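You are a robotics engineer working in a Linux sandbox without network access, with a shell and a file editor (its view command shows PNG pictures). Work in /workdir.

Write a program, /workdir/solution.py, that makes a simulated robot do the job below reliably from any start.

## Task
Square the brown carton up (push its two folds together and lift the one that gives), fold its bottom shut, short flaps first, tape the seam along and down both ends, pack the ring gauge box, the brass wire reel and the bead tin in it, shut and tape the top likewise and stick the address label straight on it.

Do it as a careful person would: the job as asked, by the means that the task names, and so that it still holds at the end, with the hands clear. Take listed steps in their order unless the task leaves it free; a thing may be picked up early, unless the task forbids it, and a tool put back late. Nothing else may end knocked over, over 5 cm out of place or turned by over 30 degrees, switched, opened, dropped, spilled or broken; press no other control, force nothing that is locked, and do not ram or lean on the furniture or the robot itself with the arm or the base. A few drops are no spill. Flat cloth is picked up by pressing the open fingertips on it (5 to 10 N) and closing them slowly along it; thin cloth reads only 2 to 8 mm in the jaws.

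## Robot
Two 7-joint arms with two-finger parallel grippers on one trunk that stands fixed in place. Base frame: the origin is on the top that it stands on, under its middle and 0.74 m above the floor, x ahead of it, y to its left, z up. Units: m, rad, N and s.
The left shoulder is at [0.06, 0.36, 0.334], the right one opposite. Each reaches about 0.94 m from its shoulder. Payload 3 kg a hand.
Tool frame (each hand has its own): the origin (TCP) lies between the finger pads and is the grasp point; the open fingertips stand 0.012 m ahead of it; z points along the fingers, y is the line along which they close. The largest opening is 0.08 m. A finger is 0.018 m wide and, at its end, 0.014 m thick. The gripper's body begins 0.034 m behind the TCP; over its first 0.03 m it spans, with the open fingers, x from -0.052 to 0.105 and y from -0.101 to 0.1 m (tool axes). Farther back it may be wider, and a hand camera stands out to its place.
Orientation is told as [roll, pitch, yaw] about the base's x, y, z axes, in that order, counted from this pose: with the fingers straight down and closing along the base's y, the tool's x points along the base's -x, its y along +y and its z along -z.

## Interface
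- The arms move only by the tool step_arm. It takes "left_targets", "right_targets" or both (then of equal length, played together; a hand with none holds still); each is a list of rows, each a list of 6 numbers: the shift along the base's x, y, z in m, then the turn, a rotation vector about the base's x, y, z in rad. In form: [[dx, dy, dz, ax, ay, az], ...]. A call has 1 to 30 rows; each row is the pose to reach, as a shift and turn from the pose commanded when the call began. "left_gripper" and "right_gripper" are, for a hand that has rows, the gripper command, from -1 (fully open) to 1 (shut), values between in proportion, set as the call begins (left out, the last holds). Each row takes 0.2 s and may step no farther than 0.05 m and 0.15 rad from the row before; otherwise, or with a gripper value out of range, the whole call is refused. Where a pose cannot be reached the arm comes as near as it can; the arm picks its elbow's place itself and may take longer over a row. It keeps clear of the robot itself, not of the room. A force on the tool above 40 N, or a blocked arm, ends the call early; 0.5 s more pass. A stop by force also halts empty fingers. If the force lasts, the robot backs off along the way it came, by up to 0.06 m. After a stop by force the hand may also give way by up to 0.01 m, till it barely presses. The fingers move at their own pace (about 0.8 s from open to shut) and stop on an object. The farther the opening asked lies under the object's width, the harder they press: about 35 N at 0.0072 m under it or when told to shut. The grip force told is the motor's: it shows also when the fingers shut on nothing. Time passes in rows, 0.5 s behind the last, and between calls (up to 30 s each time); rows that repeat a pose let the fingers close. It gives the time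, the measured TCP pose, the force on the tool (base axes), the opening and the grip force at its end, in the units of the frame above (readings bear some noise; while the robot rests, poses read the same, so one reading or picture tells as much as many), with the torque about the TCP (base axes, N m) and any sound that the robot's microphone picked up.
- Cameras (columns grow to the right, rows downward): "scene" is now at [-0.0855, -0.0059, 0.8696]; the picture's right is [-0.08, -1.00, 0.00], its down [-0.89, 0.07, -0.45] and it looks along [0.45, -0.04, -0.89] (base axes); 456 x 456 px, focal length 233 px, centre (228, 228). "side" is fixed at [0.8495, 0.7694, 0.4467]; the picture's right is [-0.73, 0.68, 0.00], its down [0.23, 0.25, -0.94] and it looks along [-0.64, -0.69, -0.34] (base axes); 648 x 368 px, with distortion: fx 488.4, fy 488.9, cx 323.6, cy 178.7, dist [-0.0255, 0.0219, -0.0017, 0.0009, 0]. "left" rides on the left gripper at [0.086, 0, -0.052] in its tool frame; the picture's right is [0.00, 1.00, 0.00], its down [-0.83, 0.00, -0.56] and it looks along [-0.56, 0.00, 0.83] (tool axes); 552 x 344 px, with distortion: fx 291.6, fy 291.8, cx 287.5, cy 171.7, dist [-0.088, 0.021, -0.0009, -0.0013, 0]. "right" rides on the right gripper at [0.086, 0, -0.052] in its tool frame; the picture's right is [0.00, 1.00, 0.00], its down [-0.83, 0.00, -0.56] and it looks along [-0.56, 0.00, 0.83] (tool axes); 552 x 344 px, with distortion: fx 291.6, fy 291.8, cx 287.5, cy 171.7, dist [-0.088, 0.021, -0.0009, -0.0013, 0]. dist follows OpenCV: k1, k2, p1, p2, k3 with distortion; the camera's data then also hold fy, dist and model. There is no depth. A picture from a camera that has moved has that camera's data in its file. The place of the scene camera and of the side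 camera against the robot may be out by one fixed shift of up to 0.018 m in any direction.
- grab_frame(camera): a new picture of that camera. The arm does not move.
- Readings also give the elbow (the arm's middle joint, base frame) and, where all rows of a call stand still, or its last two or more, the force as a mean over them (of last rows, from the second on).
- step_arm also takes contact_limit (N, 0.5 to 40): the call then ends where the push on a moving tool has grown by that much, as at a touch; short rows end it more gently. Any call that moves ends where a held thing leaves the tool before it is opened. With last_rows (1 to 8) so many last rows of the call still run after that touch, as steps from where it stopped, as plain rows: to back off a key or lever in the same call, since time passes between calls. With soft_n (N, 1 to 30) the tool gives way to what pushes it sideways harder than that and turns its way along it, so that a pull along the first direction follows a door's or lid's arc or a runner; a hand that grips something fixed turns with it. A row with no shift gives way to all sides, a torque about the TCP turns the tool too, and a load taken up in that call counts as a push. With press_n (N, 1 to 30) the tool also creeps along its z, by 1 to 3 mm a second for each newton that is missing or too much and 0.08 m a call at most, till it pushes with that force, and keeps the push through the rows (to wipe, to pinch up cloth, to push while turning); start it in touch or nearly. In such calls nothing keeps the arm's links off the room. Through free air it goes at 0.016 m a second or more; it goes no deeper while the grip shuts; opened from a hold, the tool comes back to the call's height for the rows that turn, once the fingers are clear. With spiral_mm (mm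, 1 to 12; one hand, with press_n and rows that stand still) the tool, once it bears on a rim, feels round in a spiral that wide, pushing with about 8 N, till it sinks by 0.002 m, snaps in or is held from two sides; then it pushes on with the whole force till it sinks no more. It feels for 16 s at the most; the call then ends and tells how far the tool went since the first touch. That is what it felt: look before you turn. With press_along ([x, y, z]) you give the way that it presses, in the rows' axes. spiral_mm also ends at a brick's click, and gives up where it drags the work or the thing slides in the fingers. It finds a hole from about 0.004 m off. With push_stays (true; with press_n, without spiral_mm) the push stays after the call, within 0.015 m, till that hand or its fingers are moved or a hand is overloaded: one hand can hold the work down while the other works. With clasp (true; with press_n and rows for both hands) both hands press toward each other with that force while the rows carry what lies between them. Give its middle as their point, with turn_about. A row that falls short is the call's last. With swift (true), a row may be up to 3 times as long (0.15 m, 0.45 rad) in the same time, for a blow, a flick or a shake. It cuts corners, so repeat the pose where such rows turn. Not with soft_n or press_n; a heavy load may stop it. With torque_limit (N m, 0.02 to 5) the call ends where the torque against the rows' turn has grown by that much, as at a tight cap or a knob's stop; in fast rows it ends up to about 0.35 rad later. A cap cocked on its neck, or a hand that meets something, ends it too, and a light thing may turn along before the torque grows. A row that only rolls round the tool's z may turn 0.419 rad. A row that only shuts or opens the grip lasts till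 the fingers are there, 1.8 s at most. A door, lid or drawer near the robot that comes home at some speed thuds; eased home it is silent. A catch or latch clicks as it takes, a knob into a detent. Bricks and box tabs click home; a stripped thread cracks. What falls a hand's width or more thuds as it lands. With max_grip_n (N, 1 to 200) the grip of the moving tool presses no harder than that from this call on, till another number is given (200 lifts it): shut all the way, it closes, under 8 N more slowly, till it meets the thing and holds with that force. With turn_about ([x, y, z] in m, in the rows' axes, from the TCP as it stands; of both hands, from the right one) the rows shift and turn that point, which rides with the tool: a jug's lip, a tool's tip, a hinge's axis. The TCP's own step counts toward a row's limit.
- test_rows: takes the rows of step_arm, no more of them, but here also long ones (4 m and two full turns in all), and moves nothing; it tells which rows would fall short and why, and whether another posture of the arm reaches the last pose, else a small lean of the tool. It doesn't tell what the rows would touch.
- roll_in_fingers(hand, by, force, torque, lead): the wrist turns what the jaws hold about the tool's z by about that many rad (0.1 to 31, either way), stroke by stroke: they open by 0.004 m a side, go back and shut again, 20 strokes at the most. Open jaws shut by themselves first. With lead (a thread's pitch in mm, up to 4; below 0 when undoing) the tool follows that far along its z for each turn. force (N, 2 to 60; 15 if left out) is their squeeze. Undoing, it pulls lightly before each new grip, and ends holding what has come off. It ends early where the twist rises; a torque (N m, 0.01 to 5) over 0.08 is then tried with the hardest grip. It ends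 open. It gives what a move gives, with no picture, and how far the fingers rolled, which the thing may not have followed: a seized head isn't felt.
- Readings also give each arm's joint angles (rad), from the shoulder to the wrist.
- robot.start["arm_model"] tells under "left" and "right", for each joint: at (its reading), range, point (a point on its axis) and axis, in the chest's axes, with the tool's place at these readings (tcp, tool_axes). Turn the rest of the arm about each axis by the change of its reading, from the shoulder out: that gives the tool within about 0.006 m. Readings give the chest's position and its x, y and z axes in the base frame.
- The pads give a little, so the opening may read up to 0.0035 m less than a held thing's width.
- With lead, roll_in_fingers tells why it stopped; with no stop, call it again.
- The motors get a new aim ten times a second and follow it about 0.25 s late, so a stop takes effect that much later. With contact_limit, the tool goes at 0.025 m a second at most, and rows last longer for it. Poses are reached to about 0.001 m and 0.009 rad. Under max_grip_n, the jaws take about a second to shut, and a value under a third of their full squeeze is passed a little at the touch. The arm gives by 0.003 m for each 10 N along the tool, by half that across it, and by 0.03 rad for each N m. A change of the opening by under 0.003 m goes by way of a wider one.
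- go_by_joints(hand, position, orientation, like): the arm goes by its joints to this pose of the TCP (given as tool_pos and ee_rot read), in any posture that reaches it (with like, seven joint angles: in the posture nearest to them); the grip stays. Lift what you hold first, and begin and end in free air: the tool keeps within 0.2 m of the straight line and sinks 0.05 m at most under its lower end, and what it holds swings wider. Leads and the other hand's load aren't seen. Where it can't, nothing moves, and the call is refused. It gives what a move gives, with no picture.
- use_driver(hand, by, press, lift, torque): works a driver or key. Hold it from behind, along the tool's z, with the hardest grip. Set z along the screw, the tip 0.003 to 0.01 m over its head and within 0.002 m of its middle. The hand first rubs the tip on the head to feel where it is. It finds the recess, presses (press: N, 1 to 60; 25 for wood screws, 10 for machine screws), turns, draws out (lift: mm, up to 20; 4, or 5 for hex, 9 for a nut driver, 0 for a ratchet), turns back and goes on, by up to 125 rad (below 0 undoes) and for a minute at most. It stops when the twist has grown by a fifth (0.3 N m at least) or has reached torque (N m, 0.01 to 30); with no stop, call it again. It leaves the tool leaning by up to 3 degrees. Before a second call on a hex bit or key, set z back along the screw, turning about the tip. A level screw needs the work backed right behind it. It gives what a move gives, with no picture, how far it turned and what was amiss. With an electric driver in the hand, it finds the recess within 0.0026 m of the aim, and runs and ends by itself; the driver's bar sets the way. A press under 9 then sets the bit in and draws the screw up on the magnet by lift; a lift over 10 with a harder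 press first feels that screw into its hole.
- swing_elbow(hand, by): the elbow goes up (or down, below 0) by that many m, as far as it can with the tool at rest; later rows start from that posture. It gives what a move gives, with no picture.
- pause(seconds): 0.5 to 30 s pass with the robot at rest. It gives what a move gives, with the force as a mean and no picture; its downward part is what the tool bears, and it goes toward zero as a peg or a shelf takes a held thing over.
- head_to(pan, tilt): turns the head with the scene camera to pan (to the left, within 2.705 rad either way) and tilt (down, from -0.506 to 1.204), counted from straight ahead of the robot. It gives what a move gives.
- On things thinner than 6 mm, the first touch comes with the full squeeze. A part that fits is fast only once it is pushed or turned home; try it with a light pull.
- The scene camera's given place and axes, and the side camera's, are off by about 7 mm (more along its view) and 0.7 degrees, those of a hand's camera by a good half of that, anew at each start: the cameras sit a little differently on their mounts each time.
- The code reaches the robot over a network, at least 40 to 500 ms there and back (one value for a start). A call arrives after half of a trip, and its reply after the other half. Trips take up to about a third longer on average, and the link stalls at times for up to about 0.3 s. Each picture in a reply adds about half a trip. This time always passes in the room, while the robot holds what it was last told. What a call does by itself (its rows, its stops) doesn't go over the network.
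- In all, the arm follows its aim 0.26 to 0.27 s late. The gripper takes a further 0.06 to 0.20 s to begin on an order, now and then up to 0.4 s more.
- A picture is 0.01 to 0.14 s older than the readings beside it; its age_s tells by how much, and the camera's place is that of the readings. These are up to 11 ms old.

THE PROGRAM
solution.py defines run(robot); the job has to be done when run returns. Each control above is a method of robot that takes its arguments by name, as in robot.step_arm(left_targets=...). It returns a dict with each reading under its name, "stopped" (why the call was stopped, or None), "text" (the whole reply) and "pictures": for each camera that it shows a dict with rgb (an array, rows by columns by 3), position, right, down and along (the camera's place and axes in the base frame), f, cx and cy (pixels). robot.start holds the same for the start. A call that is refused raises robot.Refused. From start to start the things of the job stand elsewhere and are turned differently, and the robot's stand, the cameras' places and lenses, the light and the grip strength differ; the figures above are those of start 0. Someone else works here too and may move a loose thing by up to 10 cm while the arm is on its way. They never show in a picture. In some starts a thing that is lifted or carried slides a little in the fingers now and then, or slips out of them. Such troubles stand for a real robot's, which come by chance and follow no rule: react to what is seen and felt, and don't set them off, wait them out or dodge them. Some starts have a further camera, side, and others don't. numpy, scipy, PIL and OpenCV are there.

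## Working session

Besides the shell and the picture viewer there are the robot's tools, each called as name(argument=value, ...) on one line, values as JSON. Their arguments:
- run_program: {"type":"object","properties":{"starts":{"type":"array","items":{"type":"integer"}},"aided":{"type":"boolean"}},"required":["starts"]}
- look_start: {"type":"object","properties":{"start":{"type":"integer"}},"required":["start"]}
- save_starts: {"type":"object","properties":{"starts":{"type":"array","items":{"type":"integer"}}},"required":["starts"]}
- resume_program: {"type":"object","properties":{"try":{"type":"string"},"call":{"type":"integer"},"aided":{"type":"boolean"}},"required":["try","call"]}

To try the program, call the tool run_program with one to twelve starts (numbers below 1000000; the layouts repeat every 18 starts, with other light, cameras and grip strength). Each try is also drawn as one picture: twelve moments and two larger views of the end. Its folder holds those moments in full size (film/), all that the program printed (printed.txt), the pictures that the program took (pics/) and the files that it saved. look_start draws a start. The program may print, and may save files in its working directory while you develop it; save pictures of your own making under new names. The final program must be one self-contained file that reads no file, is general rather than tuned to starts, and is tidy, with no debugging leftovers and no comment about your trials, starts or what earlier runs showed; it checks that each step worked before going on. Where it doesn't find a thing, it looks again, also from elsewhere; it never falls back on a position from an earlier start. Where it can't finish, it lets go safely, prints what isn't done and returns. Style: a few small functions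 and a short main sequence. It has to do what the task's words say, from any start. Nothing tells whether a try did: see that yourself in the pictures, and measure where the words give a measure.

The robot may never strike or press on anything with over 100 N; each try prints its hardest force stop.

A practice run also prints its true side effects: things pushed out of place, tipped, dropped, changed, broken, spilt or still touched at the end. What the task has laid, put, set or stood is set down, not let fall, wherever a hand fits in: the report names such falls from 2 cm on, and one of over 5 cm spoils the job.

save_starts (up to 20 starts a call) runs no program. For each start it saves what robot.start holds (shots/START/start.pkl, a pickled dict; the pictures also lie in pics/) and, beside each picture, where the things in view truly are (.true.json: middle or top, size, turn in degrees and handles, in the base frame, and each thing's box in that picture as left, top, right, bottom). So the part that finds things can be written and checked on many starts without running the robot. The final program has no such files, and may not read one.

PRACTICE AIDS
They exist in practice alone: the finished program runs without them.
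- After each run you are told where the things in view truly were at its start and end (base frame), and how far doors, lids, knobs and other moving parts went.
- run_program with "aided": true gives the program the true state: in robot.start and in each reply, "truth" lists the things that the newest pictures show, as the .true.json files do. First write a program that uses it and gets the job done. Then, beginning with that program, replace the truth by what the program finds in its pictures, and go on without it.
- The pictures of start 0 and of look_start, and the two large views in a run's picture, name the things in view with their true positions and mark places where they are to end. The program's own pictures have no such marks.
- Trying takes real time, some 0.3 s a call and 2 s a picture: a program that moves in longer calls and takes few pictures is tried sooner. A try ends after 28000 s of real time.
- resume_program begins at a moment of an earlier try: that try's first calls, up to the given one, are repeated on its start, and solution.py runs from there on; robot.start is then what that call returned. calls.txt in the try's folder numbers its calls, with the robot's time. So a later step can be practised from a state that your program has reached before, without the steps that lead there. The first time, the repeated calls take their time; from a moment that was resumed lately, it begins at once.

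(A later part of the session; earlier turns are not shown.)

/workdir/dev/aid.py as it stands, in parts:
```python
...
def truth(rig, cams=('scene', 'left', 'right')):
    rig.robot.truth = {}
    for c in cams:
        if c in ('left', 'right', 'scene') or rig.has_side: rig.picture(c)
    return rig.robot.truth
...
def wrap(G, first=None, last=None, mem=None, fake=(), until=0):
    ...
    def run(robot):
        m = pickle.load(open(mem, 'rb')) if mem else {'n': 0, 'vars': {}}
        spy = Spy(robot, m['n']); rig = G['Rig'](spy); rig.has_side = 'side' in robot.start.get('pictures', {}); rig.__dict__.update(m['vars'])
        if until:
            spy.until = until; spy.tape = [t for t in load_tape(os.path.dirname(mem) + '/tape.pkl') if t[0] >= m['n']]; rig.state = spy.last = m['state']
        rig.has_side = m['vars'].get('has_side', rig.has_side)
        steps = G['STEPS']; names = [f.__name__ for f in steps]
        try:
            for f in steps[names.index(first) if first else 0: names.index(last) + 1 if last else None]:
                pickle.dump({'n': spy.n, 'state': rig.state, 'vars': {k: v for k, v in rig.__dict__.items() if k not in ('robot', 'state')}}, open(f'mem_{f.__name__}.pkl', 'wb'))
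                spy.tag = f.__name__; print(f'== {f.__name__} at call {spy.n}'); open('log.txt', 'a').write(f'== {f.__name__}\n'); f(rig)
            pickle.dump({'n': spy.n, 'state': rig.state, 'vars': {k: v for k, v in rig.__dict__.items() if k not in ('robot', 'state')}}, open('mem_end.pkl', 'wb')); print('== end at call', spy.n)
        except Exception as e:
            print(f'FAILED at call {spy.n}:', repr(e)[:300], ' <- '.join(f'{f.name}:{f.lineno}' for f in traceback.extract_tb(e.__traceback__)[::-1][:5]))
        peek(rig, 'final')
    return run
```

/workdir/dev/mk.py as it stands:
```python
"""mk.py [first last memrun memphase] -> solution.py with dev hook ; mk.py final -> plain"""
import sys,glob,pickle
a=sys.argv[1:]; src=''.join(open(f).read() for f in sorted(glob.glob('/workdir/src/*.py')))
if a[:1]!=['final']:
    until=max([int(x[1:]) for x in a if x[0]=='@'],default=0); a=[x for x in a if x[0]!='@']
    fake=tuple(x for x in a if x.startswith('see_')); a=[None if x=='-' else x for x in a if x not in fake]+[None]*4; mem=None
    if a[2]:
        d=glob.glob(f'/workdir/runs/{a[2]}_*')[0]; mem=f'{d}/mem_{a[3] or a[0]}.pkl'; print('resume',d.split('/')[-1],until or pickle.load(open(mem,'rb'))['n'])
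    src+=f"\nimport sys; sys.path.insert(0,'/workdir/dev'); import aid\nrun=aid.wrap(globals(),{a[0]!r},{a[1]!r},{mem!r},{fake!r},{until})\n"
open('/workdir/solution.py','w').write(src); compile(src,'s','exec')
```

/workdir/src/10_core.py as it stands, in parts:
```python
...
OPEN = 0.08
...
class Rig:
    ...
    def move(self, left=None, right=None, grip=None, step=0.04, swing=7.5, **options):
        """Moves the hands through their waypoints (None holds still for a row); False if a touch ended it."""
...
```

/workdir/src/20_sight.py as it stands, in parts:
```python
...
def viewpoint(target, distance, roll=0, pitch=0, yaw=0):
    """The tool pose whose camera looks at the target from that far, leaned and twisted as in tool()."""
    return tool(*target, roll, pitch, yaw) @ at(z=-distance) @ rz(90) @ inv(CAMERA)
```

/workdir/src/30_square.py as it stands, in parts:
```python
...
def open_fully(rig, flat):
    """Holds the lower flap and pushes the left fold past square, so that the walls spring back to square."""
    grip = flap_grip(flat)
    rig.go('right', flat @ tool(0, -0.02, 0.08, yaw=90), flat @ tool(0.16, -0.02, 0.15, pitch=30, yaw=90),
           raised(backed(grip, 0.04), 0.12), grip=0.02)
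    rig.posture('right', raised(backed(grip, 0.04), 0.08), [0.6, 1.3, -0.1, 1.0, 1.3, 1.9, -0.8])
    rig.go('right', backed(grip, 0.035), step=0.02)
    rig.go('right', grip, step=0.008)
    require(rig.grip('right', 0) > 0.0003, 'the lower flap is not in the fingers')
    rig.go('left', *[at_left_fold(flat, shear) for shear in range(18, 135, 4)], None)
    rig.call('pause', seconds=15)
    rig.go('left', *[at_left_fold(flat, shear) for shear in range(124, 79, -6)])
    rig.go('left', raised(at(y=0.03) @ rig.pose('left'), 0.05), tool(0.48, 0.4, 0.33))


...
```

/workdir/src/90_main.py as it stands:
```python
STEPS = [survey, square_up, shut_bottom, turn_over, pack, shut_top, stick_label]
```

View /tmp/m.png

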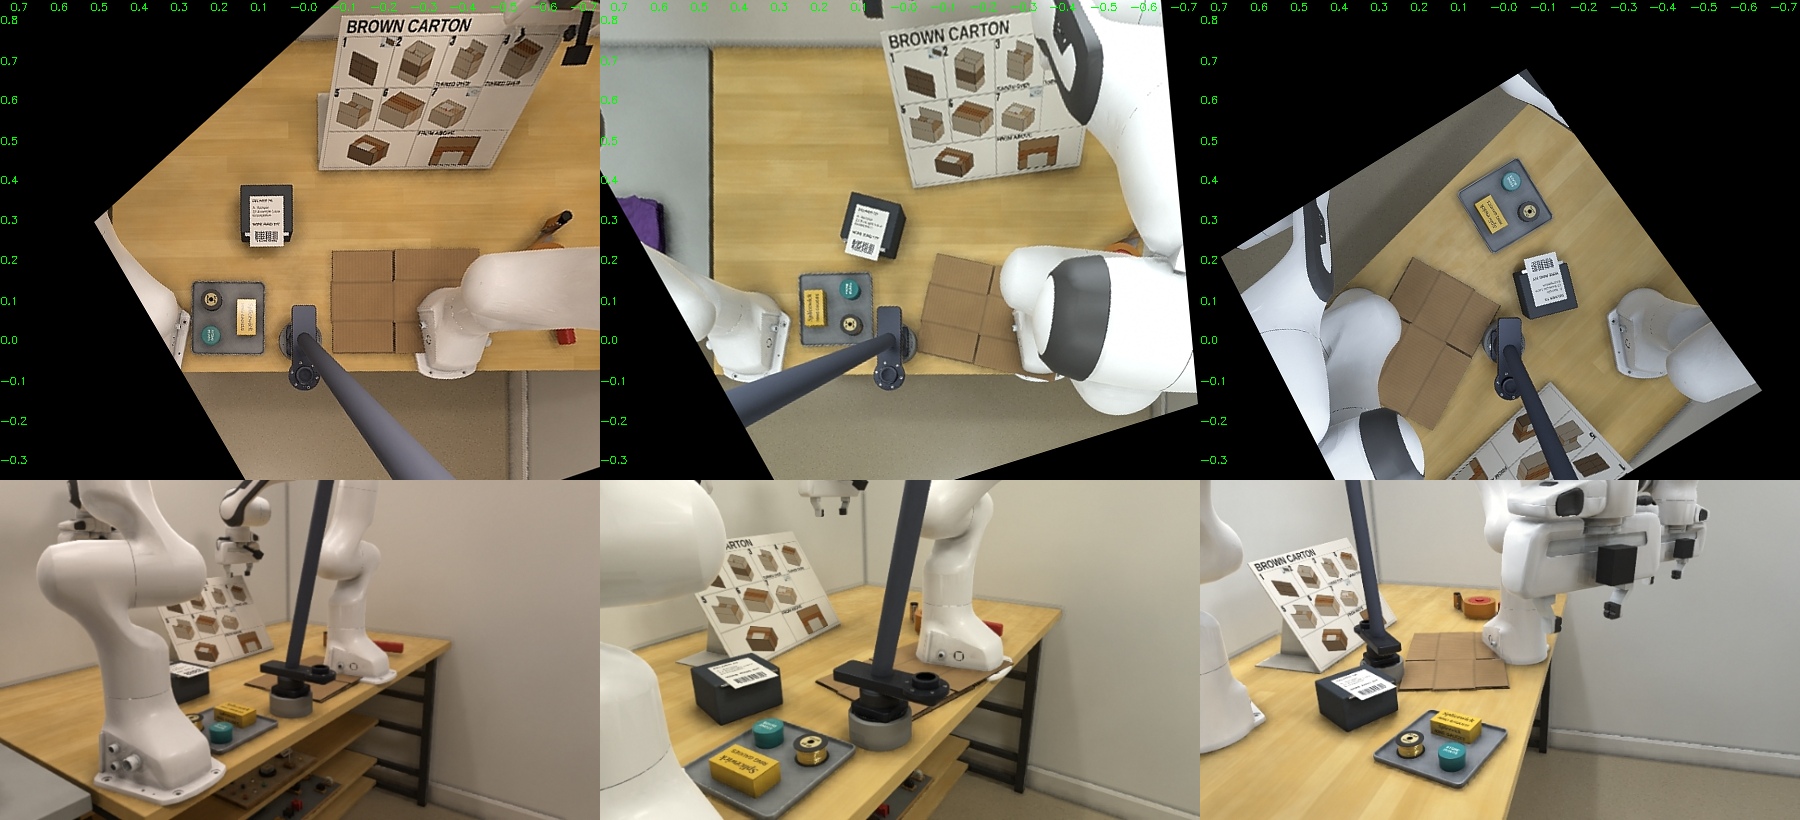

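```bash
cd /workdir/dev; (timeout 550 python dry.py 0.41 shut_top -o > /tmp/a.txt 2>&1 &) ; timeout 550 python dry.py 0.31 shut_top -o > /tmp/b.txt 2>&1; sleep 5; cut -c1-200 /tmp/a.txt /tmp/b.txt; grep -c REFUSED ../runs/039_start7/log.txt; sed -n '/== shut_top/,/== stick/p' ../runs/039_start7/log.txt | grep -i "go0\|REFUSED" | cut -c1-220
```

```text
== 0.41 shut_top
fold_long_flaps:387 R m=0.31(j4) gap=0.005 l6-pole q=[0.7 0.2 0.6 2.4 2.3 -0.1 -2.4]
hold_back_flap:459 R m=-0.70(j6) gap=0.061 l5b-pole q=[1.0 0.9 0.7 1.6 1.9 -1.3 -0.7] | ARMS -0.003 l2-l6
hold_back_flap:461 R m=-0.68(j6) gap=0.086 l5b-pole q=[1.0 0.9 0.7 1.6 1.9 -1.3 -0.7] | ARMS -0.003 l2-l6
tape_seam:444 ARMS -0.020 l2-l6
tape_seam:444 ARMS -0.026 l2-l6
tape_seam:446 ARMS -0.027 l2-l6
tape_seam:446 ARMS -0.015 l2-l6
tape_seam:447 ARMS -0.004 l2-l6
tape_seam:449 ARMS -0.001 l2-l6
tape_seam:451 ARMS -0.020 l2-l6
tape_seam:452 ARMS -0.020 l2-l6
tape_seam:453 ARMS -0.026 l2-l6
shut_and_tape:471 R m=-0.74(j6) gap=0.086 l5b-pole q=[-0.2 0.3 1.4 2.3 2.7 -0.9 -1.5] | ARMS -0.029 l2-l6
return_gun:409 L m=0.01(j1) gap=0.091 cam-l5b q=[-2.8 -0.4 2.3 2.7 0.3 0.5 -0.7]
return_gun:410 L m=0.01(j1) gap=0.091 cam-l5b q=[-2.8 -0.4 2.3 2.7 0.3 0.5 -0.7]
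shut_and_tape:473 R m=-0.73(j6) gap=0.077 hand-l5b q=[-1.2 0.7 1.6 2.0 2.4 -1.3 -2.4]
OPT fold_long_flaps:378 l IN m=0.50 s=0.062 l7b-table a=0.032 l6-l6 [0.1 1.0 0.5 1.2 -0.0 2.2 -2.8] BEST m=0.43 s=0.062 l7b-table a=0.050 l7-l6 [-0.2 1.2 0.9 1.2 -0.3 2.3 -2.5]
OPT fold_long_flaps:383 r IN m=-0.52 s=0.025 l6-pole a=0.027 l7-l2 [1.3 -0.2 0.2 2.8 0.7 -0.0 -0.6] BEST m=0.09 s=0.075 hand-pole a=0.013 l6-l4 [1.7 -0.2 -0.5 2.8 -0.7 -0.0 0.5]
OPT tape_seam:432 l IN m=0.10 s=0.063 hand-l5b a=-0.077 l4-l5 [0.1 -0.0 0.0 2.2 -0.1 2.1 -3.2] BEST m=0.32 s=0.057 hand-l5b a=-0.027 l2-l6 [-1.4 0.8 1.7 2.1 -0.3 2.3 -2.5]
== 0.31 shut_top
fold_short_flaps:361 L m=0.01(j4) gap=0.046 l5b-l2 q=[0.2 -0.3 0.1 3.0 0.9 1.0 -0.7]
fold_short_flaps:361 L m=0.01(j4) gap=0.046 l5b-l2 q=[0.1 -0.3 0.0 2.8 0.6 1.3 -0.6]
fold_long_flaps:379 R m=0.02(j7) gap=0.089 box-l5b q=[0.5 0.4 0.8 2.3 -0.7 0.7 2.1]
fold_long_flaps:387 R m=0.18(j4) gap=-0.007 l6-pole q=[1.0 0.1 0.3 2.8 -0.0 -0.3 -0.1]
fetch_gun:401 L m=0.02(j4) gap=0.062 hand-base q=[-0.0 -0.0 -0.2 2.0 -0.1 1.6 -2.6]
hold_back_flap:459 R m=-0.07(j7) gap=0.034 l6-pole q=[-0.7 -0.5 2.2 2.3 -0.2 0.6 1.9]
shut_and_tape:471 R m=-0.12(j7) gap=0.053 l6-pole q=[-1.0 0.9 2.1 2.8 -0.9 1.1 2.1]
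return_gun:407 L m=-0.03(j4) gap=0.046 l6-l2 q=[-2.9 -0.3 2.0 3.0 -0.3 0.3 -0.6]
return_gun:409 L m=-0.18(j1) gap=0.052 l6-l2 q=[-3.0 -0.3 2.2 3.0 -0.2 0.2 -0.6]
return_gun:410 L m=-0.18(j1) gap=0.061 hand-base q=[-3.0 -0.3 2.2 3.0 -0.2 0.2 -0.6]
return_gun:411 L m=0.02(j4) gap=0.049 l6-l2 q=[-1.4 -0.7 0.8 2.8 0.1 1.1 -0.9]
OPT fold_long_flaps:378 l IN m=0.29 s=0.062 l7b-table a=0.004 l6-l6 [0.1 0.7 0.3 1.6 0.1 2.0 -2.9] BEST m=0.32 s=0.062 l7b-table a=0.024 l7-l6 [-0.5 1.1 1.1 1.6 -0.3 2.1 -2.4]
OPT fold_long_flaps:383 r IN m=-3.79 s=-0.040 l6-pole a=0.016 l7-l2 [1.0 -0.2 0.6 2.9 0.5 -0.1 -0.2] BEST m=0.22 s=-0.040 l5b-pole a=0.016 l7-l2 [0.3 -1.1 1.5 2.7 1.7 0.8 -0.9]
OPT tape_seam:432 l IN m=0.04 s=0.061 hand-base a=0.008 l4-l5b [0.1 -0.2 -0.0 2.4 -0.1 2.1 -3.2] BEST m=0.04 s=0.061 hand-base a=0.016 l2-l7 [-0.1 -0.2 0.2 2.4 -0.1 2.1 -3.3]
1
[208] go0 L p=[0.5295 0.1495 0.1857] F=[-0.3 -0.1 0.2] T=[0.0 0.0 0.0] o=0.0498 q=[0.0 1.0 0.5 1.2 -0.1 2.2 -2.7]  
[214] go0 R p=[0.1726 0.0813 0.2154] F=[-0.9 0.8 -0.4] T=[0.0 0.0 0.0] o=0.016 q=[0.6 -0.2 0.9 2.7 1.2 0.0 -1.0]  
[223] go0 L p=[0.4799 0.3598 0.33] F=[0.1 0.4 0.3] T=[-0.0 0.0 -0.0] o=0.0802 q=[-0.1 -0.4 0.1 2.5 0.0 1.0 -0.0]  
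REFUSED go_by_joints it found no way there; nothing moved
[232] go0 L p=[0.3578 0.3574 0.3312] F=[0.1 -0.8 -4.1] T=[-0.1 0.0 -0.0] o=0.0219 q=[0.1 0.0 0.0 2.2 -0.1 2.1 -3.2]  
[233] go0 L p=[0.3577 0.3574 0.3312] F=[0.5 0.0 -3.9] T=[-0.1 0.0 0.0] o=0.0219 q=[0.1 0.0 0.0 2.2 -0.1 2.1 -3.2]  
[234] go0 L p=[0.358 0.3578 0.3314] F=[-0.7 -0.7 -4.8] T=[-0.1 0.0 -0.0] o=0.0219 q=[-1.4 0.8 1.7 2.1 -0.3 2.3 -2.5]  
[235] go0 L p=[0.3578 0.3578 0.3309] F=[0.5 0.9 -4.2] T=[-0.1 0.0 -0.0] o=0.0219 q=[-1.4 0.8 1.7 2.1 -0.3 2.3 -2.5]  
[261] go0 L p=[0.4801 0.3595 0.3296] F=[-0.3 0.0 -0.2] T=[0.0 -0.0 0.0] o=0.0796 q=[-0.1 -0.4 0.1 2.5 0.0 1.0 -0.0]  
[262] go0 R p=[0.4798 -0.3597 0.3296] F=[0.5 0.2 -0.8] T=[-0.0 -0.0 0.0] o=0.0796 q=[-0.1 -0.4 0.1 2.5 0.0 1.1 -0.0]  
```

```bash
cd /workdir; sed -i 's/range(18, 135, 4)/range(18, 139, 4)/; s/range(124, 79, -6)/range(128, 79, -6)/' src/30_square.py; cat > src/80_exp.py <<'E'
def collect(rig):
    k = int(__import__('os').getcwd().split('start')[-1]) % 18
    rig.move(*[[viewpoint((0.22, 0.27 * side, 0), 0.5, pitch=15)] for side in (1, -1)], grip=OPEN)
    truth(rig, ('left', 'right', 'scene'))
    if k in (3, 4):
        rig.move([viewpoint((0.1, 0.15, 0), 0.42, pitch=30)], [viewpoint((0.2, -0.55, 0), 0.4, pitch=20, roll=10)])
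        truth(rig, ('left', 'right'))
        rig.move([viewpoint((0.45, 0.25, 0), 0.5)], [viewpoint((0.15, -0.18, 0), 0.4, pitch=25)])
        truth(rig, ('left', 'right'))
    elif k == 5:
        rig.move([viewpoint((0.1, 0.15, 0), 0.45, pitch=30)], [viewpoint((0.35, -0.25, 0), 0.5)])
        truth(rig, ('left', 'right'))
        rig.move([viewpoint((0.0, 0.55, 0), 0.55, pitch=25, roll=-25)], [viewpoint((0.3, -0.02, 0), 0.4, pitch=10)])
        truth(rig, ('left', 'right'))
    else:
        rig.move([viewpoint((0.2, 0.55, 0), 0.38, pitch=15, roll=-10)], [viewpoint((0.26, -0.17, 0), 0.4, pitch=10)])
        truth(rig, ('left', 'right'))
        rig.move([viewpoint((0.27, 0.22, 0), 0.4, pitch=10)], [viewpoint((0.08, -0.14, 0.075), 0.3, pitch=35)])
        truth(rig, ('left', 'right'))


E
echo 'STEPS = [survey, square_up, shut_bottom, turn_over, pack, shut_top, stick_label, collect]' > src/90_main.py; sed -i "s/        peek(rig, 'final')/        if last != 'collect': peek(rig, 'final')/" dev/aid.py; python dev/mk.py collect collect
```

```text
(no output)
```

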